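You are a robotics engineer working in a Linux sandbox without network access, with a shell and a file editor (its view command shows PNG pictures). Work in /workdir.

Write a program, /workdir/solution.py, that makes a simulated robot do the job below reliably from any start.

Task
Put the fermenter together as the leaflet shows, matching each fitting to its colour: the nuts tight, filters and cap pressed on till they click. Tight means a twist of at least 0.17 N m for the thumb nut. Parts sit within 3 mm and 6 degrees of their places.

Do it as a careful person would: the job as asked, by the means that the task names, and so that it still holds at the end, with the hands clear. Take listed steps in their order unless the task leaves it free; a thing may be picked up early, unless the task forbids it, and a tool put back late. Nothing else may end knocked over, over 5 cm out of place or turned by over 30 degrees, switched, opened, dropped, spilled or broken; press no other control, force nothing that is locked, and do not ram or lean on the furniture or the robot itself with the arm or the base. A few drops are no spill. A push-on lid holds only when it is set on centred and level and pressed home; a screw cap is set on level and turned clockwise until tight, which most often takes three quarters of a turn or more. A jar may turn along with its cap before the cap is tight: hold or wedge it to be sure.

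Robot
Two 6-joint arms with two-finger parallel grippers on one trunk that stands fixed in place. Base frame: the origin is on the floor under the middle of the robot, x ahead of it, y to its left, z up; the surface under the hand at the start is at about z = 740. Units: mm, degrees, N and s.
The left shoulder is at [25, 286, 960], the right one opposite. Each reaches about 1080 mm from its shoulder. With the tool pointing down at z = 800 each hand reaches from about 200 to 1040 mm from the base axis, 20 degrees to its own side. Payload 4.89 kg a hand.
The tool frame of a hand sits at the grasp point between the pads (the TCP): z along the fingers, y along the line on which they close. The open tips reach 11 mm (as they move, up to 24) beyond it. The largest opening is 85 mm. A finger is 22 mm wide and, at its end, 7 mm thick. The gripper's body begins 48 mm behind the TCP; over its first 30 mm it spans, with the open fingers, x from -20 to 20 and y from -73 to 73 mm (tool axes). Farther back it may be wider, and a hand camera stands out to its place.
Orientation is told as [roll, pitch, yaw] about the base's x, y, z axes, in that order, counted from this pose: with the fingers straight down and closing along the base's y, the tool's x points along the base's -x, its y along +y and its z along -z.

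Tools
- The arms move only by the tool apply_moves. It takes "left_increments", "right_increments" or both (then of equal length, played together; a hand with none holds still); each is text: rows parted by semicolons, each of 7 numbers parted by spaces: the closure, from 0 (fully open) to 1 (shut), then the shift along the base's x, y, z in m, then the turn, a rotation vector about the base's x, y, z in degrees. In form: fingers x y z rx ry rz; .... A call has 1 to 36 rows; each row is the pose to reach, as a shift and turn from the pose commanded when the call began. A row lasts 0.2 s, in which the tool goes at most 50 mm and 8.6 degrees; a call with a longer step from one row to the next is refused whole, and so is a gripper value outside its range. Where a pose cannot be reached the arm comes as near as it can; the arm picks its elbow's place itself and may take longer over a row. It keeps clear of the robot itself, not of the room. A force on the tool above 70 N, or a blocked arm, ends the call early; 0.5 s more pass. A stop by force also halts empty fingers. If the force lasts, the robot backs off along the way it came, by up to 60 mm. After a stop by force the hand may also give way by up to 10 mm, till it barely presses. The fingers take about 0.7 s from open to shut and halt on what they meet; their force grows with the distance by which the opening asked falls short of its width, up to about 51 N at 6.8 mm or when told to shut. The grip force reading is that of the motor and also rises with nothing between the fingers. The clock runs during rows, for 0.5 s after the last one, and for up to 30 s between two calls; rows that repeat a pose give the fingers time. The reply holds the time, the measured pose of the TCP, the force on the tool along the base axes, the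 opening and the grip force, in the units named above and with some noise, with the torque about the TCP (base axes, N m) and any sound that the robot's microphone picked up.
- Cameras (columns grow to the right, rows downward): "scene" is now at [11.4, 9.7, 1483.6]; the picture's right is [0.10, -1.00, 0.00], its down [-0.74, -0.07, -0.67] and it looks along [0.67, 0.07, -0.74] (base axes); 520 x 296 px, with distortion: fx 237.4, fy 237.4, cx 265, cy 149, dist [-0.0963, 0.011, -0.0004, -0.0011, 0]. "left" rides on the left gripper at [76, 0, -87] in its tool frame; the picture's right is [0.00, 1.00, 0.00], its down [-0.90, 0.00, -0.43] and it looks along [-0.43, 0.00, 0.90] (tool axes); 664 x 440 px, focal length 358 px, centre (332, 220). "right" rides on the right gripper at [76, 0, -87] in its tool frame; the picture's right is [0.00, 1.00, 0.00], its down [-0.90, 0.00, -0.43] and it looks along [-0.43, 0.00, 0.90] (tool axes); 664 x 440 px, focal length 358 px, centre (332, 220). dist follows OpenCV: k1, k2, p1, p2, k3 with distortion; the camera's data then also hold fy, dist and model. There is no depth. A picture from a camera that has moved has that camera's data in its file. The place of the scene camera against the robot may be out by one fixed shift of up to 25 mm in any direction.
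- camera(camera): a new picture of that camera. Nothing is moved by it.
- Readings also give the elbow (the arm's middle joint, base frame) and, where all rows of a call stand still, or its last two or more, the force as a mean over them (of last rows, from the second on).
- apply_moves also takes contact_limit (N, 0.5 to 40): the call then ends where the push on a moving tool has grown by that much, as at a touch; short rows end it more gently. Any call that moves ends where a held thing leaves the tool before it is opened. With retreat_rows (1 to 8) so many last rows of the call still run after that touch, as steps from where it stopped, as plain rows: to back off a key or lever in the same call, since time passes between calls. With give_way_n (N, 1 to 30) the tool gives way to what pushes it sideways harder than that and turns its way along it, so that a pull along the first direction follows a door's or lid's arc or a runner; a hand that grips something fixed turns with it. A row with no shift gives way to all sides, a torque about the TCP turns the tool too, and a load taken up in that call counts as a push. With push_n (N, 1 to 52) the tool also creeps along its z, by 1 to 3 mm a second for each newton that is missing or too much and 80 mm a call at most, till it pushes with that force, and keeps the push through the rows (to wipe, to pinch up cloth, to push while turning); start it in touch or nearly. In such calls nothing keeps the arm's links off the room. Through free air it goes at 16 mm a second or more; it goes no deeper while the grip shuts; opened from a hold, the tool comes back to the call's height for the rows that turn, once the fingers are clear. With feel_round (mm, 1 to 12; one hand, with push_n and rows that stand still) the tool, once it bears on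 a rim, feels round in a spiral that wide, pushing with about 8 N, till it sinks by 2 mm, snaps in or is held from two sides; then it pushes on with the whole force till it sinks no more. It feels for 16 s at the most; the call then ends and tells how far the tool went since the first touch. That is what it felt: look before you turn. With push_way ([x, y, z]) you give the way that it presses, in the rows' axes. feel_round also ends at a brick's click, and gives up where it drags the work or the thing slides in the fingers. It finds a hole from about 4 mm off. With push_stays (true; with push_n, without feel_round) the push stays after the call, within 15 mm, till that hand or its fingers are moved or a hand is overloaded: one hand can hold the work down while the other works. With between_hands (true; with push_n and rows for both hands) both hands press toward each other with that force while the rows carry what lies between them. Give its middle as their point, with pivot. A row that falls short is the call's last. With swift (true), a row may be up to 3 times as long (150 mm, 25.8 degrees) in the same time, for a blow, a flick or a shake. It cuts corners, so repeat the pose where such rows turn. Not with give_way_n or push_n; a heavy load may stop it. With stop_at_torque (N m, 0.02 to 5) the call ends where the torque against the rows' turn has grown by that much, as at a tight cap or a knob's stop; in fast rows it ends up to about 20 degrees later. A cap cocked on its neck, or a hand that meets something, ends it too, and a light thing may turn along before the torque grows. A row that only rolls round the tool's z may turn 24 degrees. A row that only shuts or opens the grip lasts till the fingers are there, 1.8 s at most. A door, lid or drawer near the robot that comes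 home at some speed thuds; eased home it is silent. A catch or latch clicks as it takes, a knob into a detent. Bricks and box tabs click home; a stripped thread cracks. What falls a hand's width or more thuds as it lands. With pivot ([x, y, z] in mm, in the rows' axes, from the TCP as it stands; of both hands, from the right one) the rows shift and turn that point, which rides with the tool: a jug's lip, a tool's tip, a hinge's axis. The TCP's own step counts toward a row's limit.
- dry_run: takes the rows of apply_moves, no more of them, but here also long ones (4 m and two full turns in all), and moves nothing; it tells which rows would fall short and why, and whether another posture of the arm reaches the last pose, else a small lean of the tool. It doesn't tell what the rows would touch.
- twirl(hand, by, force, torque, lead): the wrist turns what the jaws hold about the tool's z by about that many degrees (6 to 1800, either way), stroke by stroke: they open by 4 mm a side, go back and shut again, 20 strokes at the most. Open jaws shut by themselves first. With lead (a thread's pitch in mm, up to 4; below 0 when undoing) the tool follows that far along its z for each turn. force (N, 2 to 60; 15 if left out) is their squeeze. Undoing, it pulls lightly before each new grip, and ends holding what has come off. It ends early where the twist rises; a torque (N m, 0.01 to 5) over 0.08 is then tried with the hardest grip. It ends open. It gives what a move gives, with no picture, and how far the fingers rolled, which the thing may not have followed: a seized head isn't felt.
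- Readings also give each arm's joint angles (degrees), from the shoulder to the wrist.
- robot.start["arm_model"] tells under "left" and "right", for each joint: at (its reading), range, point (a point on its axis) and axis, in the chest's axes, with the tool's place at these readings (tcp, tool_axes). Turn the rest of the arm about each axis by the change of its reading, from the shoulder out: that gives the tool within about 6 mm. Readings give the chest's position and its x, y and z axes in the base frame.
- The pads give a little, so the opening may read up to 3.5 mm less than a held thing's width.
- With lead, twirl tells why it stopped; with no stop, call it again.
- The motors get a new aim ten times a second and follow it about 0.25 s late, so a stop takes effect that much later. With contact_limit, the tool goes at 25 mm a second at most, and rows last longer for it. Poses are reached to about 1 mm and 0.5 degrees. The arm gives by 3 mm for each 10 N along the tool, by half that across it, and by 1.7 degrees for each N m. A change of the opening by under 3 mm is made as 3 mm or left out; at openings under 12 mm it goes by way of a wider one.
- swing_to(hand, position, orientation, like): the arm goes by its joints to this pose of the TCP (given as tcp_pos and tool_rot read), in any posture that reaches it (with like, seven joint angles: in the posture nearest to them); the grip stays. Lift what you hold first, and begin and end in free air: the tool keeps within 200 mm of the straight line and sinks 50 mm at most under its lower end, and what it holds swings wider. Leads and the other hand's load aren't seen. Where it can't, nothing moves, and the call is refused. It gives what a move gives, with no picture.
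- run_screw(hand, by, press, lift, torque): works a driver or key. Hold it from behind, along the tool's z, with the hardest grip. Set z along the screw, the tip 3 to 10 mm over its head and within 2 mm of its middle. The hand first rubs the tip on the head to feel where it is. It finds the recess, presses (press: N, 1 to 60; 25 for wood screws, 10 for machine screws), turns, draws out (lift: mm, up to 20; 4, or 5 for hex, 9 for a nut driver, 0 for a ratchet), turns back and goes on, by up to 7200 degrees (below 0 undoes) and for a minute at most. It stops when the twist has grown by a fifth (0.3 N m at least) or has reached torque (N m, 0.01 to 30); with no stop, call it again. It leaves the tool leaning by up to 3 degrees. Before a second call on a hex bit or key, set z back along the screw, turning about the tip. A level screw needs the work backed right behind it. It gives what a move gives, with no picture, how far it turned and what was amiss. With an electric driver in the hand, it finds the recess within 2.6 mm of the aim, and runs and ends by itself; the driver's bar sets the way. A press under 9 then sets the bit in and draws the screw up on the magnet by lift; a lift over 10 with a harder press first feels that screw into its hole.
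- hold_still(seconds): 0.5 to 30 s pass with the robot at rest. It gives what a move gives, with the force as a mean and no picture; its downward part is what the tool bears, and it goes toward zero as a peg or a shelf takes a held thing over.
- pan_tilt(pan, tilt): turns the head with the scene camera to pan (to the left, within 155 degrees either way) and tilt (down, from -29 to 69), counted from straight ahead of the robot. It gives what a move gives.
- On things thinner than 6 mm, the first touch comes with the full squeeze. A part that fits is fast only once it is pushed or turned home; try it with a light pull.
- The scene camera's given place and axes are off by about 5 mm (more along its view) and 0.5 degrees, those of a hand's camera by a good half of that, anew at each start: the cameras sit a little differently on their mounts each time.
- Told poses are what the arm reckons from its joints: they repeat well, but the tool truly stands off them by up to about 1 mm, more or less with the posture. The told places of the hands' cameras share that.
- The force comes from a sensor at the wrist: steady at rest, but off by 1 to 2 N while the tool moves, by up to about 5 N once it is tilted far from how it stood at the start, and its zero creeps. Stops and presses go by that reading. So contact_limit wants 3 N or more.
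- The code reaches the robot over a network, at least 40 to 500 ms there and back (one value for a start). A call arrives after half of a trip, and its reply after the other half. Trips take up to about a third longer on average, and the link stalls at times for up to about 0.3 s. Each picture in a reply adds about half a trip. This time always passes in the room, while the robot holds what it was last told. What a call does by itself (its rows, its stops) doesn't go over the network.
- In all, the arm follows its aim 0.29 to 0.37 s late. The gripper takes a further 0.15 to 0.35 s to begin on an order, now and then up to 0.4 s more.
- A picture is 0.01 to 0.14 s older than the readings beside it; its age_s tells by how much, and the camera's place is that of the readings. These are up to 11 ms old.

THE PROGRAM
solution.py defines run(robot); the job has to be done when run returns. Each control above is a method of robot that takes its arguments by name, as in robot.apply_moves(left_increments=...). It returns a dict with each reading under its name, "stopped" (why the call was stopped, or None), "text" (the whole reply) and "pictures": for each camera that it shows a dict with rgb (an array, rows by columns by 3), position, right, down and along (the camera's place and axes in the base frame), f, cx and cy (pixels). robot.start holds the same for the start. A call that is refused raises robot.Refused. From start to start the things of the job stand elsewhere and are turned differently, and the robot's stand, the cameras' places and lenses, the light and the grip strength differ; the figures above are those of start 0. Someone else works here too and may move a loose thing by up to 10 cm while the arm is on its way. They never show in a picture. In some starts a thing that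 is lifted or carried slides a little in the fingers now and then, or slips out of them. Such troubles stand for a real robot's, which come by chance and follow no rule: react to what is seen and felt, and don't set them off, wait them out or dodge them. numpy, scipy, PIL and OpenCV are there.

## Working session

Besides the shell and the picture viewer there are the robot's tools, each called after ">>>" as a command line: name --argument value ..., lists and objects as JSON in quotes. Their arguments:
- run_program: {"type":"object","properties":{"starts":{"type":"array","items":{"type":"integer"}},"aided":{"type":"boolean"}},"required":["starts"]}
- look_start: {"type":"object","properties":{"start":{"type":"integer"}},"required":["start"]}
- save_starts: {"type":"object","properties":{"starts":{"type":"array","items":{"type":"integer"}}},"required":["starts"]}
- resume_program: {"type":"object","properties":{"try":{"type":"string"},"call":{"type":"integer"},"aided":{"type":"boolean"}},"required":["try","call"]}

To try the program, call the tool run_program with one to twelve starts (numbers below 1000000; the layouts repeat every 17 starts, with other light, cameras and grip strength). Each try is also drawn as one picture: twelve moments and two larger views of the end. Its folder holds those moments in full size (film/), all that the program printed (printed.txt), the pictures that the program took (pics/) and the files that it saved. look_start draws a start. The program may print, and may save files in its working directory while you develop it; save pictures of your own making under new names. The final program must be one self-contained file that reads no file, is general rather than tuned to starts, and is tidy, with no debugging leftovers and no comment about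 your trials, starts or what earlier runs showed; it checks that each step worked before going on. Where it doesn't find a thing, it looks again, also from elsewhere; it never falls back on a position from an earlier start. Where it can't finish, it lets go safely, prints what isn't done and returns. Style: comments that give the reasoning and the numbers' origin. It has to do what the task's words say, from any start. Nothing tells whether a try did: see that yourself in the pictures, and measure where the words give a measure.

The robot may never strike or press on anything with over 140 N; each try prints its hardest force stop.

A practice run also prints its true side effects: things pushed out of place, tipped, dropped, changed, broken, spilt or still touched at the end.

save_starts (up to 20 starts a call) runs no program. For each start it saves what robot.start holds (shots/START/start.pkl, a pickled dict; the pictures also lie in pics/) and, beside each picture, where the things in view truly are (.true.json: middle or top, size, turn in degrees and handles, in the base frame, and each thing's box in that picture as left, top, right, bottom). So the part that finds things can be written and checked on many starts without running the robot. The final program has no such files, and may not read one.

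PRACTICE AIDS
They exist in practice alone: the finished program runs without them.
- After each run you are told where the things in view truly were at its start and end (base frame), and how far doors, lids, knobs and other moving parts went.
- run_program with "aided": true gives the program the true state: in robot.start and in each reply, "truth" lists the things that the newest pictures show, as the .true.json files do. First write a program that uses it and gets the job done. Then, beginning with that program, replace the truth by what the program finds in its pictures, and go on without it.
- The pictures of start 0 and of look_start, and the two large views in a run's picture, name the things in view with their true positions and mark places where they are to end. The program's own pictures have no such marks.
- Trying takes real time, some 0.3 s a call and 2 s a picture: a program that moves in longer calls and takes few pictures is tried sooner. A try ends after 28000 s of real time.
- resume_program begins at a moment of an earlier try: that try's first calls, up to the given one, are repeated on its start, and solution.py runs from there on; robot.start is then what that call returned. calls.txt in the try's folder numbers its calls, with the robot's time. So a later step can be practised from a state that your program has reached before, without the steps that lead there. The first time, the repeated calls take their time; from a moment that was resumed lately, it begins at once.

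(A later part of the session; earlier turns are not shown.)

View /workdir/v/a.png

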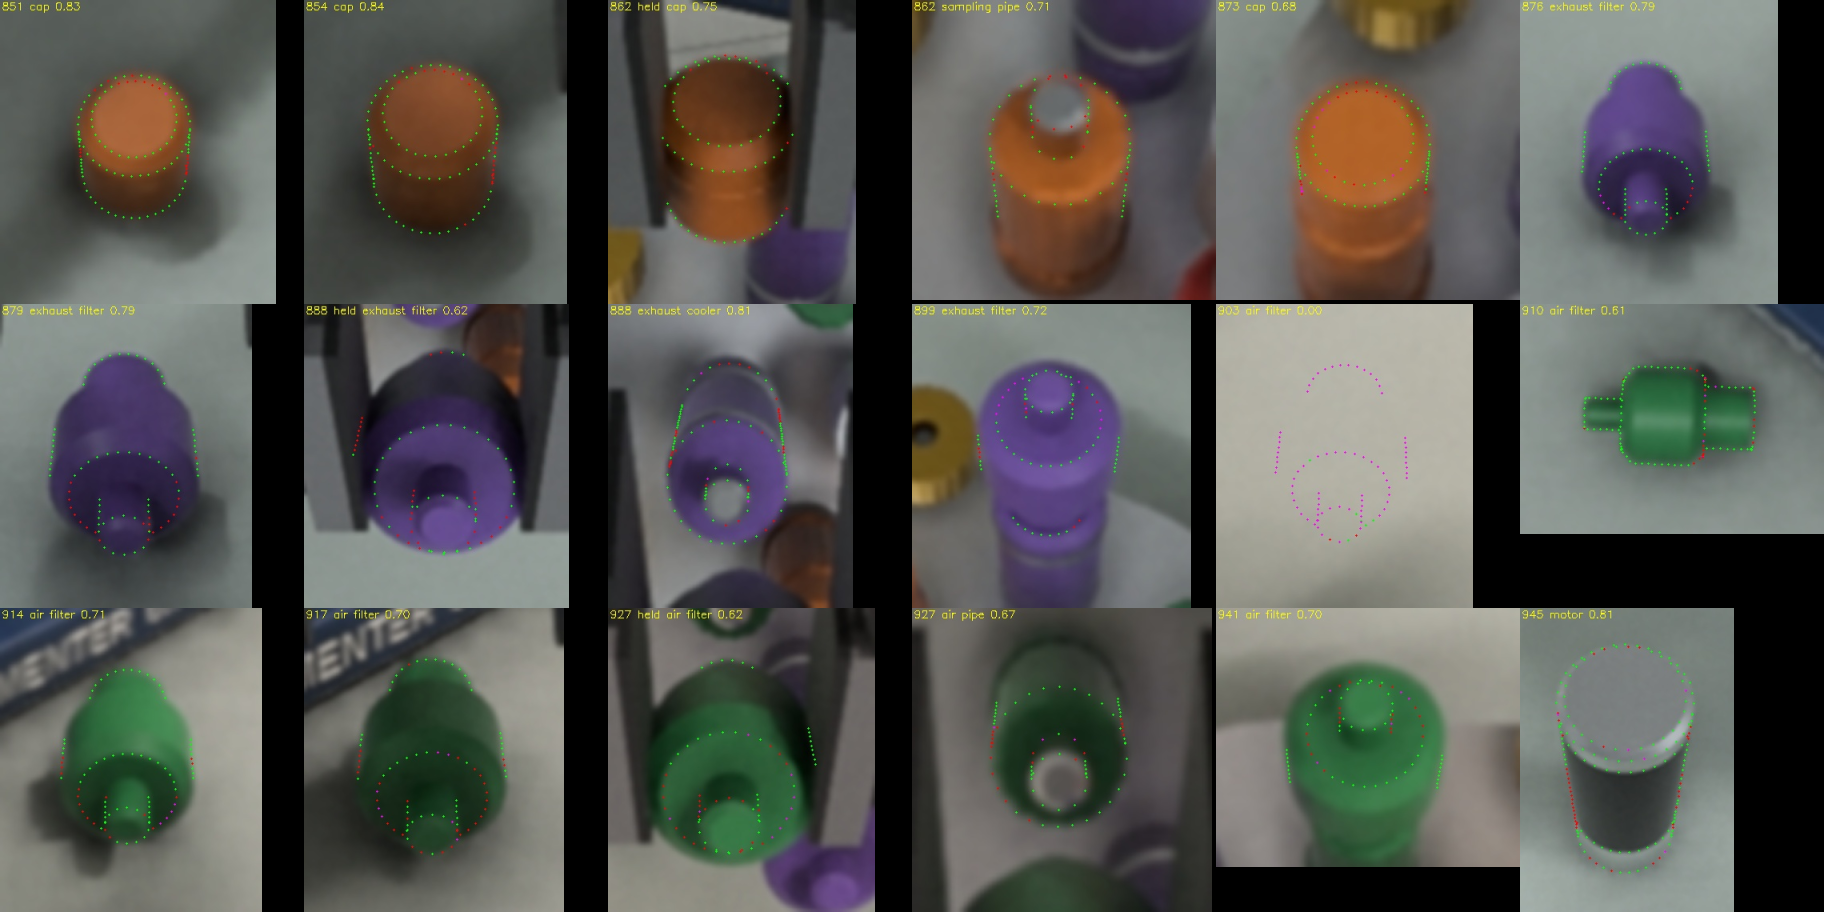

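```bash
cd /workdir && wc -l src/*.py dev/*.py && cat src/00_head.py src/10_shapes.py
```

```text
   89 src/00_head.py
  262 src/10_shapes.py
  283 src/20_vision.py
  204 src/30_arm.py
  147 src/40_bench.py
   36 src/45_steps.py
  147 src/50_work.py
  124 src/60_job.py
   27 dev/base0.py
   33 dev/boot.py
   27 dev/dv.py
   34 dev/geo.py
  113 dev/main.py
   15 dev/meas.py
   27 dev/mont.py
   12 dev/t1.py
   35 dev/t2.py
   23 dev/t3.py
   18 dev/t4.py
   23 dev/t5.py
   32 dev/t6.py
    8 dev/t7.py
    8 dev/t8.py
   24 dev/t9.py
   18 dev/tile.py
 1769 total
"""Put the bench fermenter together as its leaflet shows.

Order (leaflet steps 2 to 11): vessel, baffle cage, stirrer, gasket, head plate, four thumb
nuts, three probes, two pipes and the cooler, cap and two filters, motor.

Every part is handled alike.  Its wire model is fitted to the edges in the hand cameras'
pictures; an arm and a grasp are chosen that reach, and keep clear, at both ends of the way; the
part is measured again between the fingers, set down by feel, and looked at in its place.

Units are mm, degrees and N.  A pose is a 4 x 4 matrix in the base frame.  The parts' sizes are
read off pictures of the kit; those of the hand come from the robot's description.
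"""
import itertools
from dataclasses import dataclass, replace
from functools import cached_property, lru_cache

import cv2
import numpy as np
from scipy.spatial.transform import Rotation

UP = np.array([0.0, 0.0, 1.0])
FINGERS_DOWN = np.diag([-1.0, 1.0, -1.0])       # the tool's axes at orientation [0, 0, 0]


class Setback(Exception):
    """A step did not work out; the message says what was seen or felt."""


# ---------------------------------------------------------------------------------- geometry

def pose_at(place=(0, 0, 0), axes=None):
    pose = np.eye(4)
    pose[:3, 3] = place
    if axes is not None:
        pose[:3, :3] = axes
    return pose


def turn(yaw=0.0, pitch=0.0, roll=0.0):
    return Rotation.from_euler("xyz", [roll, pitch, yaw], degrees=True).as_matrix()


def shifted(pose, by):
    return pose_at(pose[:3, 3] + by, pose[:3, :3])


def apply(pose, points):
    return np.asarray(points, float) @ pose[:3, :3].T + pose[:3, 3]


def inverse(pose):
    return pose_at(-pose[:3, 3] @ pose[:3, :3], pose[:3, :3].T)


def nudges(steps):
    """Poses from rows of (shift, rotation vector)."""
    steps = np.atleast_2d(steps)
    poses = np.tile(np.eye(4), (len(steps), 1, 1))
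    poses[:, :3, :3] = Rotation.from_rotvec(steps[:, 3:], degrees=True).as_matrix()
    poses[:, :3, 3] = steps[:, :3]
    return poses


def turn_between(start, end):
    return Rotation.from_matrix(end[:3, :3] @ start[:3, :3].T).as_rotvec(degrees=True)


def distance(first, second):
    return float(np.linalg.norm(first[:3, 3] - second[:3, 3]))


def angle(first, second):
    return float(np.degrees(np.arccos(np.clip(first @ second, -1, 1))))


def heading(vector):
    return float(np.degrees(np.arctan2(vector[1], vector[0])))


def polar(radius, bearing, z=0.0):
    return np.array([radius * np.cos(np.radians(bearing)), radius * np.sin(np.radians(bearing)), z])


def wrap(degrees):
    return (degrees + 180) % 360 - 180


def unit(vectors):
    return vectors / np.maximum(np.linalg.norm(vectors, axis=-1, keepdims=True), 1e-9)


# ------------------------------------------------------------------------------------ shapes

class Shape:
    """A wire model: turned bodies along z, straight edges, and spots of known colour."""

    def __init__(self, spacing, see_through=False):
        self.spacing = spacing          # between the points at which edges are sampled
        self.see_through = see_through
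        self.cones = []                 # x, y, z0, r0, z1, r1, bore
        self.bulk = []                  # more such cones that are obstacles only
        self.blocks = []                # x, y, half length, half width, top: obstacles only
        self.spots = []                 # point, colour
        self.points = np.zeros((0, 3))
        self.tangents = np.zeros((0, 3))

    def _add(self, points, tangents):
        self.points = np.vstack([self.points, points])
        self.tangents = np.vstack([self.tangents, np.broadcast_to(tangents, points.shape)])

    def ring(self, radius, z, at=(0, 0)):
        count = max(10, int(2 * np.pi * radius / self.spacing))
        out = np.array([polar(1, 360 * k / count) for k in range(count)])
        self._add(radius * out + [at[0], at[1], z], np.cross(UP, out))
        return self

    def turned(self, profile, at=(0, 0), bore=0.0, rings=True):
        """A body with this (radius, z) outline, listed upwards."""
        for (r0, z0), (r1, z1) in zip(profile, profile[1:]):
            if z1 > z0:
                self.cones.append((at[0], at[1], z0, r0, z1, r1, bore))
        for radius, z in profile if rings else ():
            self.ring(radius, z, at)
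        if bore and rings:
            self.ring(bore, profile[-1][1], at)
        return self

    def line(self, *corners):
        for start, end in zip(np.array(corners, float), np.array(corners[1:], float)):
            self._add(self._between(start, end), unit(end - start))
        return self

    def paint(self, colour, *points):
        self.spots += [(np.array(point, float), colour) for point in points]
        return self

    def _between(self, start, end):
        count = max(1, round(np.linalg.norm(end - start) / self.spacing))
        return start + np.outer((np.arange(count) + 0.5) / count, end - start)

    @cached_property
    def middle(self):
        heights = np.r_[self.points[:, 2], [cone[k] for cone in self.cones for k in (2, 4)]]
        return UP * (heights.min() + heights.max()) / 2

    @cached_property
    def radius(self):
        return float(np.linalg.norm(self.points[:, :2], axis=1).max())

    @cached_property
    def hull(self):
        """Points on its outside, to keep it off other things while it is carried."""
        return np.array([polar(radius, bearing, z) + (x, y, 0) for x, y, z0, r0, z1, r1, _ in self.cones + self.bulk
                         for radius, z in np.linspace((r0, z0), (r1, z1), 2 + int(z1 - z0) // 25)
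                         for bearing in range(0, 360, 30 if radius > 15 else 90)] + list(self.points[::4]))

    def hides(self, points, eye):
        """Which points have one of the bodies between them and the eye (all in own axes)."""
        if self.see_through or not self.cones:
            return np.zeros(len(points), bool)
        x, y, z0, r0, z1, r1, bore = np.array(self.cones).T[:, :, None]
        ray = eye - points
        rise = np.where(np.abs(ray[:, 2]) < 1e-6, 1e-6, ray[:, 2])
        skin = 0.15                     # bodies are shrunk so that they don't hide their own rims
        ends = np.clip([(z0 + skin - points[:, 2]) / rise, (z1 - skin - points[:, 2]) / rise], 0, 1)
        enter, leave = ends.min(0), ends.max(0)
        px, py = points[:, 0] - x, points[:, 1] - y
        nearest = -(px * ray[:, 0] + py * ray[:, 1]) / (ray[:, 0] ** 2 + ray[:, 1] ** 2 + 1e-9)
        along = np.array([enter, np.clip(nearest, enter, leave), leave])
        radial = np.hypot(px + along * ray[:, 0], py + along * ray[:, 1])
        outer = r0 + (r1 - r0) * (points[:, 2] + along * rise - z0) / (z1 - z0)
        return ((leave > enter) & (radial < outer - skin).any(0)
                & (radial.max(0) > bore + skin)).any(0)

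    def edges(self, eye):
        """Points and tangents of the creases and outlines that show from the eye (own axes)."""
        points, tangents = [self.points], [self.tangents]
        for x, y, z0, r0, z1, r1, _ in self.cones:
            away = eye[:2] - (x, y)
            cosine = (r0 + (r1 - r0) * (eye[2] - z0) / (z1 - z0)) / max(np.hypot(*away), 1e-6)
            for side in (1, -1) if abs(cosine) < 1 else ():
                bearing = heading(away) + side * np.degrees(np.arccos(cosine))
                low, high = polar(r0, bearing, z0), polar(r1, bearing, z1)
                points.append(self._between(low, high) + (x, y, 0))
                tangents.append(np.broadcast_to(unit(high - low), points[-1].shape))
        points, tangents = np.vstack(points), np.vstack(tangents)
        shown = ~self.hides(points, eye)
        return points[shown], tangents[shown]


# The stand's axes: origin on the table under the vessel's seat, y towards the wide pair of rods.
RODS = [polar(72, bearing)[:2] for bearing in (35, 235, 145, 305)]      # listed crosswise
ROD_TOP = 142.0
PORTS = {colour: polar(34, 60 * k)[:2]
         for k, colour in enumerate(("yellow", "green", "purple", "orange", "red", "blue"))}
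PORT_HEIGHT = 16.0      # above the head plate's underside
RACK_TOP = 114.0        # the fittings hang in the rack by their shoulders


def stand_shape():
    shape = Shape(5).turned([(60, 18), (60, 35)], bore=54, rings=False).ring(60, 35)
    shape.line((-85, -78, 18), (85, -78, 18), (85, 78, 18), (-85, 78, 18), (-85, -78, 18))
    for rod in RODS:
        shape.turned([(3, 24.5), (3, ROD_TOP)], rod, rings=False).ring(6, 24.5, rod)
    shape.blocks.append((0, 0, 85, 78, 18))
    return shape.paint("navy", *[(x, y, 18) for x in (-75, 75) for y in (-68, -25, 10, 68)])


def plate_shape():
    shape = Shape(3).turned([(13, 6), (13, 32)], rings=False).ring(13, 32).ring(4.6, 32)
    shape.cones.append((0, 0, 0, 62, 6, 62, 0))
    for colour, port in PORTS.items():
        shape.turned([(10, 6), (10, PORT_HEIGHT)], port, bore=7.8, rings=False)
        shape.ring(10, 6.5, port).ring(10, PORT_HEIGHT, port).ring(6.2, 14.8, port)
        shape.paint(colour, *[polar(8.3, bearing, PORT_HEIGHT) + (*port, 0) for bearing in (0, 180)])
    for rod in RODS:
        shape.ring(3.5, 6, rod)
    shape.line((-41, -70, 6), (41, -70, 6))
    for side in (1, -1):
        shape.line((side * 52.1, -60.9, 6), (side * 69.8, 39.4, 6))
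        shape.line((side * 61, 52.1, 6), (side * 11, 62, 6))
    shape.blocks += [(0, 25, 70, 28, 6), (0, -35, 58, 35, 6)]
    return shape


def cage_shape():
    shape = Shape(4).turned([(48.5, 77), (48.5, 85)], bore=44.8).ring(44.8, 77)
    shape.turned([(49, 0), (49, 6)], bore=44.8, rings=False).ring(49, 6).ring(44.8, 6)
    shape.turned([(7.5, 6), (7.5, 49)], bore=6.2, rings=False).ring(7.5, 49).ring(4.1, 47)
    for bearing in (0, 120, 240):
        shape.line(polar(42, bearing, 6), polar(42, bearing, 90), polar(49, bearing, 90))
        shape.blocks.append((*polar(45.5, bearing)[:2], 2.5, 2.5, 90))
        for side in (90, -90):
            edge = polar(3, bearing + side, 4)
            shape.line(polar(9, bearing) + edge, polar(42, bearing) + edge)
    return shape


def stirrer_shape():
    """From the blunt foot upwards; two six-bladed wheels, the longer end of the shaft on top."""
    shape = Shape(2).turned([(1.5, 0), (4, 4), (4, 99), (1, 106)], rings=False)
    for z in (37, 59):
        for bearing in range(30, 360, 60):
            shape.line(polar(10, bearing, z - 5), polar(20, bearing, z - 5),
                       polar(20, bearing, z + 5), polar(10, bearing, z + 5))
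        shape.cones += [(0, 0, z - 1, 13.5, z + 1, 13.5, 0), (0, 0, z - 5, 6, z + 5, 6, 0)]
        shape.bulk.append((0, 0, z - 5, 20, z + 5, 20, 0))
    return shape


def filter_shape(colour):
    shape = Shape(1.5).turned([(7, 0), (7, 11), (9, 11), (11, 13.5), (11, 27), (8, 29.5),
                               (3.5, 29.5), (3.5, 38)], rings=False)
    shape.ring(7, 0).ring(9, 11).ring(8, 29.5).ring(3.5, 38)
    return shape.paint(colour, (0, 0, 21), (0, 0, 4), (0, 7, 21), (0, -7, 21), (0, 0, 34))


def leaflet_shape():
    """The A3 board leans back by 30 degrees; its lower right frames, with the top view, mark it."""
    def at(across, up):
        return across, up * 0.5, 4 + up * 0.866

    shape = Shape(7).line(at(-60, 0), at(210, 0), at(210, 95))
    shape.line(at(84, 12), at(158, 12), at(158, 80), at(84, 80), at(84, 12))
    shape.line(at(-60, 95), at(200, 95)).line(at(40, 7), at(40, 95))
    shape.blocks += [(0, 150, 212, 150 - up * 0.5, 4 + (up + 20) * 0.866) for up in range(0, 300, 20)]
    shape.paint("navy", at(89, 30), at(153, 30))
    return shape.paint("purple", at(113, 58)).paint("green", at(128, 58))


def pads_shape(gap, tip):
    """Both finger pads in tool axes, as the hand's camera sees them: 22 x 37.6, rubber on metal."""
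    shape = Shape(1)
    corner = [(5.7 + 5.3 * np.cos(a), 5.3 - 5.3 * np.sin(a)) for a in np.radians(range(0, 91, 18))]
    outline = [(11, 6.6, 5.3), (11, 6.6, 37.6), (11, 0, 37.6), (-11, 0, 37.6),
               *[(-x, 0, up) for x, up in corner], *[(x, 0, up) for x, up in corner[:1:-1]],
               (corner[2][0], 6.6, corner[2][1])]
    for side, edge in itertools.product((1, -1), (outline, [(11, 1.5, 5.3), (11, 1.5, 37.6)])):
        shape.line(*[(x, side * (gap / 2 + out), tip - up) for x, out, up in edge])
    return shape


def rack_shape():
    shape = Shape(10).line((-135, -18, RACK_TOP), (135, -18, RACK_TOP))
    shape.blocks += [(0, 0, 136, 19, RACK_TOP), (0, 0, 136, 32, 7)]
    return shape


class Kind:
    """What a part looks like, how it can come to rest on the table, and where to take hold of it."""

    def __init__(self, shape, grips=(), upright=0.0, lying=None, repeat=0, head=None, yaws=None):
        self.shape = shape
        self.head = head or shape       # what shows of it while its stem is in a hole
        self.grips = grips              # how far off its axis, upper end, width, length between the pads
        self.repeat = repeat            # the turn after which it looks the same; 0 if round
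        self.yaws = yaws or (0, repeat)         # the turns in which it is looked for when upright
        self.rests = {}
        if upright is not None:
            self.rests["upright"] = pose_at(UP * upright)
        if lying is not None:
            self.rests["lying"] = pose_at(UP * lying, turn(pitch=90)) @ pose_at(-shape.middle)

    def looks(self, pose):
        """The model of what shows of it when it rests in this pose."""
        return self.head if pose[2, 2] > 0.9 else self.shape


def fitting(colour, length, stem, body, height, nub):
    """A probe or pipe, from its shoulder: stem below, coloured body and metal nub above."""
    def head():
        shape = Shape(2).turned([(body, 0), (body, height - 1.5)])
        shape.turned([(nub, height), (nub, height + 9.5)])
        return shape.paint(colour, *[(0, 0, share * height) for share in (0.4, 0.25, 0.55)],
                           *[polar(body - 1.5, bearing, height - 1) for bearing in (0, 90, 180, 270)])

    neck = [(stem, -25), (6, -19)] if stem < 6 else []
    whole = head().turned([(stem / 3, -length), (stem, 5 - length), *neck, (6, 0)], rings=False)
    return Kind(whole, [(0, height - 1, 2 * body, 20)], upright=RACK_TOP, lying=body, head=head())


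KINDS = {
    "stand": Kind(stand_shape(), repeat=360),
    "leaflet": Kind(leaflet_shape(), repeat=360, yaws=(-130, -50)),     # it faces its reader
    "rack": Kind(rack_shape(), repeat=180),
    "holder": Kind(Shape(3).turned([(26, 0), (26, 6)]).turned([(9, 6), (9, 29.5)], bore=4.3)
                   .paint("white", *[polar(20, bearing, 6) for bearing in range(0, 360, 60)])),
    "vessel": Kind(Shape(5, see_through=True).turned([(53, 0), (53, 95), (57, 95), (57, 100)], bore=50, rings=False)
                   .ring(57, 100).ring(50, 100).ring(50, 4), [(52.9, 100, 8.2, 22)]),
    "cage": Kind(cage_shape(), [(0, 49, 15, 12), (46, 85, 5, 14)], repeat=120),
    "stirrer": Kind(stirrer_shape(), [(0, 91, 8, 16)], upright=None, lying=17.6),
    "gasket": Kind(Shape(5).turned([(61, 0), (61, 10)], bore=48)
                   .paint("red", *[polar(55, bearing, 10) for bearing in range(0, 360, 45)]),
                   [(53.9, 10, 14.2, 8)]),
    "head plate": Kind(plate_shape(), [(0, 32, 26, 13.5)], repeat=360),
    "nut": Kind(Shape(1.5).turned([(7.5, 0), (7.5, 6)], rings=False).turned([(12, 6), (12, 18)]).ring(3.3, 18)
                .paint("brass", *[polar(8, bearing, 18) for bearing in range(0, 360, 60)]),
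                [(0, 18, 24, 13)], lying=12),
    "temperature probe": fitting("yellow", 92, 3, 9, 34, 5),
    "oxygen probe": fitting("blue", 96, 6, 9, 40, 5),
    "acidity probe": fitting("red", 96, 6, 9, 40, 5),
    "sampling pipe": fitting("orange", 84, 3, 9, 30, 3.5),
    "exhaust cooler": fitting("purple", 28, 6, 10, 52, 3.5),
    "air pipe": fitting("green", 104, 3, 9, 30, 3.5),
    "cap": Kind(Shape(1.2).turned([(8, 0), (8, 16), (6, 18)])
                .paint("orange", (0, 0, 9), *[polar(4, bearing, 16) for bearing in (0, 120, 240)]),
                [(0, 17, 16, 13)], lying=8),
    "exhaust filter": Kind(filter_shape("purple"), [(0, 27, 22, 14)], upright=None, lying=11),
    "air filter": Kind(filter_shape("green"), [(0, 27, 22, 14)], upright=None, lying=11),
    "motor": Kind(Shape(3).turned([(17, 0), (17, 20), (17, 78), (17, 84), (15, 86)]), [(0, 85, 34, 22)], lying=17),
}
```

```bash
cd /workdir && cat src/20_vision.py
```

```text
# ------------------------------------------------------------------------------------ vision

DIRECTIONS = 8          # edges are sorted into this many orientations

# Hue (degrees) and least saturation of each paint, once the table is balanced to its pale green.
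TABLE_COLOUR = np.array([146.0, 152.0, 138.0])
HUES = {"red": (-15, 16, 0.45), "orange": (14, 33, 0.55), "brass": (28, 56, 0.45),
        "yellow": (40, 62, 0.5), "green": (105, 165, 0.35), "blue": (200, 232, 0.45),
        "navy": (190, 240, 0.2), "purple": (250, 295, 0.25)}


def tip_reach(gap):
    """How far the tips stand beyond the TCP: the pads swing on 57 mm links."""
    return np.sqrt(57.15 ** 2 - (gap / 2 - 5.9) ** 2) - 32.65


def told_camera(picture):
    axes = np.column_stack([picture[key] for key in ("right", "down", "along")])
    return pose_at(picture["position"], Rotation.from_matrix(axes).as_matrix())


class Shot:
    """A hand camera's picture, with the poses of the camera and of the hand that carries it."""

    def __init__(self, picture, camera, tool=None, gap=None):
        self.camera, self.tool, self.gap = camera, tool, gap
        self.focal = picture["f"]
        self.centre = np.array([picture["cx"], picture["cy"]]) - 0.5
        self.image = cv2.GaussianBlur(np.asarray(picture["rgb"], np.float32), (0, 0), 0.8)
        self.size = np.array(self.image.shape[1::-1])

    def project(self, points, camera=None):
        camera = self.camera if camera is None else camera
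        local = (points - camera[:3, 3]) @ camera[:3, :3]
        return self.centre + self.focal * local[..., :2] / np.maximum(local[..., 2:], 1.0)

    def on_level(self, pixels, z):
        """Where the rays through these pixels come down to the height z."""
        rays = np.c_[(pixels - self.centre) / self.focal, np.ones(len(pixels))] @ self.camera[:3, :3].T
        eye = self.camera[:3, 3]
        return eye + rays * ((z - eye[2]) / np.minimum(rays[:, 2:], -1e-3))

    def cells(self, pixels):
        """Row and column indices."""
        index = np.clip(np.rint(pixels), 0, self.size - 1).astype(int)
        return index[..., 1], index[..., 0]

    def shows(self, points):
        """Which points lie in the frame and not behind a finger."""
        pixels = self.project(points)
        shown = ((pixels > 3) & (pixels < self.size - 4)).all(1)
        if self.gap is None:
            return shown
        to_tool = inverse(self.tool)
        start = apply(to_tool, points)
        ray = apply(to_tool, self.camera[:3, 3]) - start + 1e-9
        tip, pad = tip_reach(self.gap), self.gap / 2
        finger = [((-12, pad - 0.3, tip - 38), (12, pad + 8, tip + 1)),
                  ((-8, pad + 7, tip - 40), (8, pad + 14, tip - 5)),
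                  ((-20, pad - 2, tip - 90), (20, pad + 34, tip - 36))]
        for box, side in itertools.product(finger, (1, -1)):
            cuts = (np.array(box)[:, None] * (1, side, 1) - start) / ray
            shown &= np.maximum(cuts.min(0).max(1), 0) > cuts.max(0).min(1)
        return shown

    @cached_property
    def slopes(self):
        """The gradient of the colour channel that changes most, in grey levels per pixel."""
        across, down = (cv2.Sobel(self.image, cv2.CV_32F, *order) / 8 for order in ((1, 0), (0, 1)))
        channel = np.argmax(across ** 2 + down ** 2, axis=2)[..., None]
        return [np.take_along_axis(slope, channel, 2)[..., 0] for slope in (across, down)]

    @cached_property
    def faintest(self):
        """The weakest gradient that stands out from this picture's grain."""
        return max(1.6, 2.6 * float(np.percentile(np.hypot(*self.slopes), 40)))

    @cached_property
    def edge_distance(self):
        """For each orientation, every pixel's distance to the nearest such edge."""
        across, down = self.slopes
        edges = cv2.Canny((across * 16).astype(np.int16), (down * 16).astype(np.int16),
                          16 * self.faintest, 26 * self.faintest, L2gradient=True) > 0
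        direction = np.arctan2(down, across) * DIRECTIONS / np.pi
        maps = []
        for k in range(DIRECTIONS):
            alike = np.abs((direction - k + DIRECTIONS / 2) % DIRECTIONS - DIRECTIONS / 2) < 1.15
            maps.append(cv2.distanceTransform((~(edges & alike)).astype(np.uint8), cv2.DIST_L2, 3))
        return np.minimum(maps, 100)

    @cached_property
    def colours(self):
        """A mask for each paint.  The table fills most of the view and gives the white balance."""
        pixels = self.image[::4, ::4].reshape(-1, 3)
        table = np.median(pixels[pixels[:, 1] > 0.6 * np.percentile(pixels[:, 1], 70)], axis=0)
        balanced = (self.image * (TABLE_COLOUR / table)).astype(np.float32)
        hue, saturation, value = cv2.split(cv2.cvtColor(balanced, cv2.COLOR_RGB2HSV))
        masks = {name: ((hue - low) % 360 < high - low) & (saturation > least) & (value > 25)
                 for name, (low, high, least) in HUES.items()}
        masks["brass"] |= (self.image[..., :2].min(2) > 225) & (saturation > 0.1)       # glare
        masks["black"] = value < 75
        masks["white"] = (value > 110) & (saturation < 0.2) & (balanced[..., 0] > 0.99 * balanced[..., 1])
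        return masks

    def find_edges(self, pixels, normals, reach):
        """Offset along each normal to the likeliest edge within reach, and a weight for it."""
        steps = np.arange(-reach - 1, reach + 1.1, 0.5)
        lines = (pixels[:, None] + steps[:, None] * normals[:, None]).astype(np.float32)
        profile = cv2.remap(self.image, lines[..., 0], lines[..., 1], cv2.INTER_CUBIC,
                            borderMode=cv2.BORDER_REPLICATE)
        slope = np.sqrt(((profile[:, 2:] - profile[:, :-2]) ** 2).mean(2))
        before, here, after = slope[:, :-2], slope[:, 1:-1], slope[:, 2:]
        steps = steps[2:-2]
        peaks = (here >= before) & (here > after) & (here > 0.7 * self.faintest)
        best = (np.arange(len(pixels)),
                np.argmax(peaks * np.sqrt(here) * np.exp(-(steps / reach) ** 2), axis=1))
        bend = np.minimum(before[best] - 2 * here[best] + after[best], -1e-6)
        offsets = steps[best[1]] + np.clip(0.25 * (before[best] - after[best]) / bend, -0.5, 0.5)
        return offsets, peaks[best] * np.minimum(1, here[best] / (3 * self.faintest))


class Outline:
    """The edges that a shape should show in one shot when it stands near a given pose."""

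    def __init__(self, shape, pose, shot, others=()):
        self.shape, self.shot = shape, shot
        eye = shot.camera[:3, 3]

        def in_sight(points):
            shown = shot.shows(points)
            for other, place in others:
                back = inverse(place)
                shown &= ~other.hides(apply(back, points), apply(back, eye))
            return shown

        points, tangents = shape.edges(apply(inverse(pose), eye))
        shown = in_sight(apply(pose, np.vstack([points] + [spot for spot, _ in shape.spots])))
        self.spots = list(itertools.compress(shape.spots, shown[len(points):]))
        shown = shown[:len(points)]
        self.share = float(shown.mean())
        self.points = points[shown]
        along = unit(self.pixels(pose, 0.1 * tangents[shown]) - self.pixels(pose))
        self.normals = along[:, ::-1] * (1, -1)
        direction = np.arctan2(self.normals[:, 1], self.normals[:, 0]) * DIRECTIONS / np.pi
        self.directions = np.rint(direction).astype(int) % DIRECTIONS

    def pixels(self, pose, offset=0.0, camera=None):
        return self.shot.project(apply(pose, self.points + offset), camera)

    def _cells(self, poses, points):
        return self.shot.cells(self.shot.project(
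            points @ poses[:, :3, :3].transpose(0, 2, 1) + poses[:, None, :3, 3]))

    def scores(self, poses, slack, most=90):
        """For each pose, how well edges (to within slack pixels) and colours agree: 0 to 1."""
        if not len(self.points):
            return np.zeros(len(poses))
        some = np.unique(np.linspace(0, len(self.points) - 1, most).astype(int))
        cells, directions = self._cells(poses, self.points[some]), self.directions[some]
        along, across = (np.exp(-0.5 * (self.shot.edge_distance[(way, *cells)] / slack) ** 2).mean(1)
                         for way in (directions, (directions + DIRECTIONS // 2) % DIRECTIONS))
        # Print and clutter have edges in every direction, so crossing edges count against a match.
        score = along - 0.3 * across
        if self.spots:
            rows, columns = self._cells(poses, np.array([spot for spot, _ in self.spots]))
            score *= 0.3 + 0.7 * np.mean([self.shot.colours[colour][rows[:, k], columns[:, k]]
                                          for k, (_, colour) in enumerate(self.spots)], axis=0)
        return score

    def match(self, pose, reach):
        """Pair each point with an edge of the picture."""
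        pixels = self.pixels(pose)
        offsets, self.weights = self.shot.find_edges(pixels, self.normals, reach)
        self.found = pixels + offsets[:, None] * self.normals

    def misses(self, pose, camera=None):
        """Distance in pixels from each point to the edge that it is paired with."""
        return ((self.pixels(pose, camera=camera) - self.found) * self.normals).sum(1)


def fit(shape, pose, shots, spread, about=None, others=(), search=True):
    """Fit a shape to pictures; returns its pose and the match's score.

    spread says how far it may be off: three shifts and three turns in the axes of the pose
    `about` (by default the base's axes at the shape's middle), 0 for those that are known.
    others are (shape, pose) pairs that may stand in front of it.
    """
    spread = np.array(spread, float)
    about = pose_at(apply(pose, shape.middle)) if about is None else about
    local = inverse(about) @ pose
    free = np.flatnonzero(spread)

    def posed(steps):
        return about @ nudges(steps) @ local

    def outlines(step):
        views = [Outline(shape, posed(step)[0], shot, others) for shot in shots]
        return [view for view in views if len(view.points) >= 12]

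    def scores(views, steps, slack, most=90):
        poses = posed(steps)
        return np.average([view.scores(poses, slack, most) for view in views], axis=0,
                          weights=[len(view.points) for view in views])

    step = np.zeros(6)
    scatter = np.random.default_rng(0).normal(size=(150 * len(free), 6))
    scatter[0] = 0
    for scale, slack in ((1.2, 3.0), (0.5, 2.0), (0.2, 1.2)) if search else ():
        views = outlines(step)
        if not views:
            return pose, 0.0
        steps = step + scale * spread * scatter
        unlikely = 0.004 * ((steps[:, free] / spread[free]) ** 2).sum(1)
        step = steps[np.argmax(scores(views, steps, slack) - unlikely)]

    for reach in (3.0, 2.0, 1.5):
        views = outlines(step)
        if not views:
            return pose, 0.0
        for view in views:
            view.match(posed(step)[0], reach)
        weights = np.concatenate([view.weights for view in views])
        weights *= min(1, 60 / (weights.sum() + 1e-9))          # neighbouring points share their errors
        trials = posed(np.vstack([step, step + 0.01 * np.eye(6)[free]]))
        misses, *probed = (np.concatenate([view.misses(trial) for view in views]) for trial in trials)
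        slopes = (np.array(probed) - misses).T / 0.01
        change = np.zeros(len(free))
        for _ in range(5):              # least squares, reweighted so that stray edges drop out
            trust = weights / (1 + ((misses + slopes @ change) / (0.3 * reach)) ** 2)
            change = -np.linalg.solve(slopes.T * trust @ slopes + np.diag(spread[free] ** -2),
                                      slopes.T @ (trust * misses) + step[free] / spread[free] ** 2)
        step[free] += change
    return posed(step)[0], float(scores(views, step, 1.2, 400)[0])


def detect(kind, rest, shot, table, height_doubt, count=1):
    """Search a whole picture for a part that rests so on the table; returns (score, pose) pairs."""
    shape = kind.looks(rest)
    first, last = kind.yaws if abs(rest[2, 2]) > 0.9 else (0, 360)
    extent = np.linalg.norm(apply(rest, shape.points)[:, :2], axis=1).max()
    yaw_step = float(np.clip(np.degrees(6 / extent), 3, 20))    # moves the far edges by 6 mm
    stances = [pose_at(UP * table, turn(yaw)) @ rest for yaw in np.arange(first, last + 1, yaw_step)]

    # Only such pixels are tried as have the first spot's colour or, for bare metal and glass, as
    # lie on an edge.
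    if shape.spots:
        anchor, likely = shape.spots[0][0], shot.colours[shape.spots[0][1]]
    else:
        anchor, likely = shape.points[np.argmax(apply(rest, shape.points)[:, 2])], shot.edge_distance.min(0) < 3
    pixels = 3 * np.argwhere(likely[::3, ::3])[:, ::-1]
    places = shot.on_level(pixels, table + apply(rest, anchor)[2])
    near = (np.linalg.norm(places - shot.camera[:3, 3], axis=1) < 750) & shot.shows(places)
    places, tiles = places[near], (pixels[near] // 110) @ (1, 100)

    candidates = []
    for tile in np.unique(tiles):       # within a tile the part looks much the same everywhere
        spots = places[tiles == tile]
        for stance in stances:
            poses = np.tile(stance, (len(spots), 1, 1))
            poses[:, :3, 3] += spots - apply(stance, anchor)
            view = Outline(shape, poses[len(poses) // 2], shot)
            if view.share > 0.3:
                scores = view.scores(poses, 2.5, 40)
                candidates += [(scores[k], poses[k]) for k in np.argsort(-scores)[:1 + 20 * (count > 1)]]

    def distinct(matches, limit, by_turn):
        kept = []
        for score, pose in sorted(matches, key=lambda match: -match[0]):
            if len(kept) < limit and all(
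                    np.linalg.norm(apply(pose, shape.middle) - apply(other, shape.middle)) > 12
                    or by_turn and np.linalg.norm(turn_between(pose, other)) > 25 for _, other in kept):
                kept.append((score, pose))
        return kept

    results = []
    for score, pose in distinct(candidates, count + 4, True):
        if score > 0.25:
            pose, score = fit(shape, pose, [shot], (3, 3, height_doubt, 0, 0, yaw_step * (last > first) / 2))
            if Outline(shape, pose, shot).share > 0.55:
                results.append((score, pose))
    return distinct(results, count, False)
```

```bash
cd /workdir && cat src/30_arm.py
```

```text
# -------------------------------------------------------------------------------------- arms

WIDEST = 85.0           # the fingers' largest opening


@lru_cache(maxsize=None)
def hand_balls(gap):
    """The hand as balls (x, y, z, radius) in tool axes; on the fingers they are mere points."""
    tip, pad = tip_reach(gap), gap / 2
    balls = [(share * half, pad + y, tip - up, 0) for share in (-1, -0.5, 0, 0.5, 1) for y in (0, 7)
             for half, up in ((6, 0), (9.5, 1.6), (11, 5), (11, 12), (11, 20), (11, 28), (11, 37))]
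    for share in np.linspace(0, 1, 9):                                      # the finger's back flares out
        balls += [(x * (7 + 6.5 * share), pad + 11 + 20 * share, tip - 7 - 40 * share, 0) for x in (-1, 0, 1)]
    knuckle = np.array([pad + 25.5, tip - 51])
    elbow = np.array([55 + gap / 12, -62 - gap / 4])
    for share in np.linspace(0, 1, 5):                                      # outer and inner link
        balls += [(x, *(knuckle + share * (elbow - knuckle)), 6.5) for x in (-7, 7)]
        balls += [(x, pad + 7.5 + share * (6 - pad), tip - 44.5 - share * 45, 6.5) for x in (-13, 13)]
    balls += [(x, -y, z, radius) for x, y, z, radius in balls]
    balls += [(0, y, -60, 14) for y in (-12, 0, 12)]                        # palm
    balls += [(0, 0, z, 44) for z in (-115, -150, -190)]                    # body
    balls += [(-42, y, z, 18) for y in (-9, 9) for z in (-88, -108)]        # box on its back
    balls += [(77, 0, -92, 23), (52, 0, -105, 14)]                          # camera and its stalk
    return np.array(balls)


class Arm:
    """One arm with its hand and camera."""

    def __init__(self, robot, side):
        self.robot, self.side = robot, side
        model = robot.start["arm_model"][side]
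        points, axes = np.array(model["point"]), np.array(model["axis"])
        self.shoulder = points[0] + robot.start["chest position"]
        self.upper, self.fore = (np.linalg.norm(np.cross(points[end] - points[start], axes[1]))
                                 for start, end in ((1, 3), (3, 4)))
        self.offset = (points[6] - points[0]) @ axes[1]         # of the wrist from the arm's plane
        self.link = abs((points[6] - points[5]) @ axes[5])
        self.length = abs((model["tcp"] - points[5]) @ axes[6])
        self._read(robot.start)
        self.aim = self.pose            # the commanded pose, from which rows are counted
        self.asked_gap = WIDEST
        self.told_mount = self.mount = None     # the camera in tool axes, as told and as it truly sits
        self.load = self.hold = None            # the part in the hand, and its pose in tool axes
        self.home = pose_at((380, 1.3 * self.shoulder[1], 1120), FINGERS_DOWN)

    def _read(self, reply):
        roll, pitch, yaw = reply[self.side + "_tool_rot"]
        self.pose = pose_at(reply[self.side + "_tcp_pos"], turn(yaw, pitch, roll) @ FINGERS_DOWN)
        self.force = np.array(reply.get(self.side + "_mean force", reply[self.side + "_contact_force"]))
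        self.torque = np.array(reply[self.side + "_ft_torque"])
        self.gap = reply[self.side + "_finger_gap"]

    # -- what the arm can reach

    def _wrist(self, pose):
        """Bearing of the arm's plane, and the wrist's three joints from the hand inwards."""
        outer = pose[:3, 3] - self.length * pose[:3, 2]
        out = outer - self.shoulder
        bearing = heading(out) - np.degrees(np.arcsin(np.clip(self.offset / np.hypot(*out[:2]), -1, 1)))
        across = polar(1, bearing + 90)
        middle = outer - self.link * unit(np.cross(pose[:3, 2], across))
        return bearing, np.array([outer, middle, middle - self.offset * across])

    def slack(self, pose):
        """How much farther the arm could stretch; negative where the pose is not to be had."""
        _, (outer, middle, inner) = self._wrist(pose)
        stretch = np.linalg.norm(inner - self.shoulder)
        spin = angle(unit(middle - outer), pose[:3, 0])         # the last joint turns 170 at most
        if spin > 163 or stretch < 220 or min(outer[0], middle[0]) < 190:       # folded up, or at the trunk
            return -100.0
        if min(np.hypot(*joint[:2] - self.home[:2, 3] * (1, -1)) for joint in (outer, middle, inner)) < 260:
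            return -100.0                                       # the other hand waits there
        return self.upper + self.fore - 8 - stretch             # the model is good to 6 mm

    def bearing(self, place):
        """The yaw at which a hand that points down at this place has its last joint centred."""
        return self._wrist(pose_at(place, FINGERS_DOWN))[0]

    def balls(self, pose, gap):
        """Hand, wrist and forearm as balls in the base frame."""
        hand = hand_balls(round(gap))
        joints = self._wrist(pose)[1]
        # The elbow is always bent upwards, so the line to the shoulder is the forearm's worst case.
        forearm = joints[2] + np.outer((70, 140, 210), unit(self.shoulder + 80 * UP - joints[2]))
        links = np.vstack([joints, (joints[1] + joints[2]) / 2, forearm])
        return np.vstack([np.c_[apply(pose, hand[:, :3]), hand[:, 3]], np.c_[links, np.full(len(links), 62)]])

    def between(self, start, goal, shares):
        """Poses on the way: turning the way round that the wrist allows, and drawn in to stay in reach."""
        angles = []
        for pose in (start, goal):
            roll, pitch, yaw = Rotation.from_matrix(pose[:3, :3] @ FINGERS_DOWN).as_euler("xyz", degrees=True)
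            bearing = self._wrist(pose)[0]
            angles.append(np.array([bearing + wrap(yaw - bearing), pitch, roll]))
        least = min(0, self.slack(start), self.slack(goal))
        poses = []
        for share in shares:
            pose = pose_at(start[:3, 3] + share * (goal[:3, 3] - start[:3, 3]),
                           turn(*angles[0] + share * (angles[1] - angles[0])) @ FINGERS_DOWN)
            poses.append(self.within_reach(pose, least) if share < 1 else goal)
        return poses

    def within_reach(self, pose, least=0.0):
        for _ in range(3):
            bearing, joints = self._wrist(pose)
            excess = np.linalg.norm(joints[2] - self.shoulder) - (self.upper + self.fore - 8 - least)
            pose = shifted(pose, polar(-1.1 * max(excess, 0), bearing))
        return pose

    # -- moving

    def play(self, poses, gap=None, **options):
        """Go through these poses, one a row; returns the last reply."""
        self.asked_gap = self.asked_gap if gap is None else float(np.clip(gap, 0, WIDEST))
        poses = list(poses)
        while True:
            rows = []
            for pose in poses[:36]:
                rows.append([1 - self.asked_gap / WIDEST, *(pose[:3, 3] - self.aim[:3, 3]) / 1000,
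                             *turn_between(self.aim, pose)])
                if np.linalg.norm(rows[-1][4:]) > 120:          # rotation vectors flip at 180
                    break
            text = "; ".join(" ".join(f"{value:.5f}" for value in row) for row in rows)
            reply = self.robot.apply_moves(**{self.side + "_increments": text}, **options)
            self._read(reply)
            self.aim, poses = poses[len(rows) - 1], poses[len(rows):]
            if reply["stopped"] or "short" in reply["text"]:
                self.aim = self.pose
                return reply
            if not poses:
                return reply

    def rows(self, start, goal, pace=45.0):
        """Rows that set off and arrive gently, within the limits of 50 mm and 8.6 degrees a row."""
        shares = np.linspace(0, 1, 41)
        fine = [start] + self.between(start, goal, shares[1:])
        effort = np.cumsum([0] + [max(distance(a, b) / pace, np.linalg.norm(turn_between(a, b)) / 7, 1e-6)
                                  for a, b in zip(fine, fine[1:])])
        speeds = [1.0] if effort[-1] < 0.3 else [0.4] + [1.0] * int(np.ceil(effort[-1] - 0.8)) + [0.4]
        marks = np.cumsum(speeds)[:-1] / sum(speeds) * effort[-1]
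        return self.between(start, goal, np.interp(marks, effort, shares)) + [goal]

    def move(self, *goals, gap=None, pace=45.0):
        """Move through free air."""
        stations = (self.aim,) + goals
        reply = self.play([pose for start, goal in zip(stations, goals) for pose in self.rows(start, goal, pace)], gap)
        if reply["stopped"] or distance(self.pose, goals[-1]) > 6:
            self.aim = self.pose
            raise Setback(f"the {self.side} hand did not arrive: {reply['stopped'] or 'out of reach'}")

    def settle(self, goal):
        """Arrive closely: the joints stick by about half a millimetre, so the rest is made up."""
        self.move(goal)
        for _ in range(3):
            miss = goal[:3, 3] - self.pose[:3, 3]
            if np.hypot(*miss[:2]) < 0.35:
                break
            self.play([shifted(self.aim, 0.8 * miss)])

    def feel(self, by, limit, step=5.0):
        """Shift the hand until the push has grown by limit; tells whether it met something."""
        count = int(np.ceil(np.linalg.norm(by) / step))
        poses = [shifted(self.aim, np.multiply(by, (k + 1) / count)) for k in range(count)]
        return self.play(poses, contact_limit=limit)["stopped"] is not None

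    def grip(self, gap):
        self.play([self.aim] * 3, gap)

    # -- looking

    def _picture(self):
        self.play([self.aim])           # a picture is a little older than its pose: be at rest
        return self.robot.camera(camera=self.side)["pictures"][self.side]

    def calibrate(self):
        """The camera sits a few mm off its told place; the open pads in its picture tell how."""
        picture = self._picture()
        told = told_camera(picture)
        shot, pads = Shot(picture, told), pads_shape(85.4, tip_reach(85.4))     # 85.4 at the end stop
        tool, _ = fit(pads, self.pose, [shot], (3, 3, 4, 0, 0, 0), about=told)
        tool, score = fit(pads, tool, [shot], (2, 2, 2, 0.3, 0.3, 0.3), about=told)
        if score < 0.6:
            raise Setback(f"the {self.side} fingers don't stand out in their camera's picture")
        self.told_mount, self.mount = inverse(self.pose) @ told, inverse(tool) @ told
        log("calibrated", self.side, score, self.mount[:3, 3] - self.told_mount[:3, 3])  # dev

    def shoot(self):
        picture = self._picture()
        tool = told_camera(picture) @ inverse(self.told_mount)
        return Shot(picture, tool @ self.mount, tool, self.gap)

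    def viewpoint(self, target, axes, range_, off_centre=(0, 0)):
        """The pose with these tool axes from which the camera has the target in view."""
        camera = pose_at(axes=axes) @ self.mount
        sight = camera[:3, :3] @ unit(np.array([*off_centre, 1.0]))
        return pose_at(target - range_ * sight - camera[:3, 3], axes)


def tool_axes(yaw, lean=0.0):
    """Fingers leaning out towards the bearing yaw; the camera is on the opposite side."""
    return turn(yaw, -lean) @ FINGERS_DOWN
```

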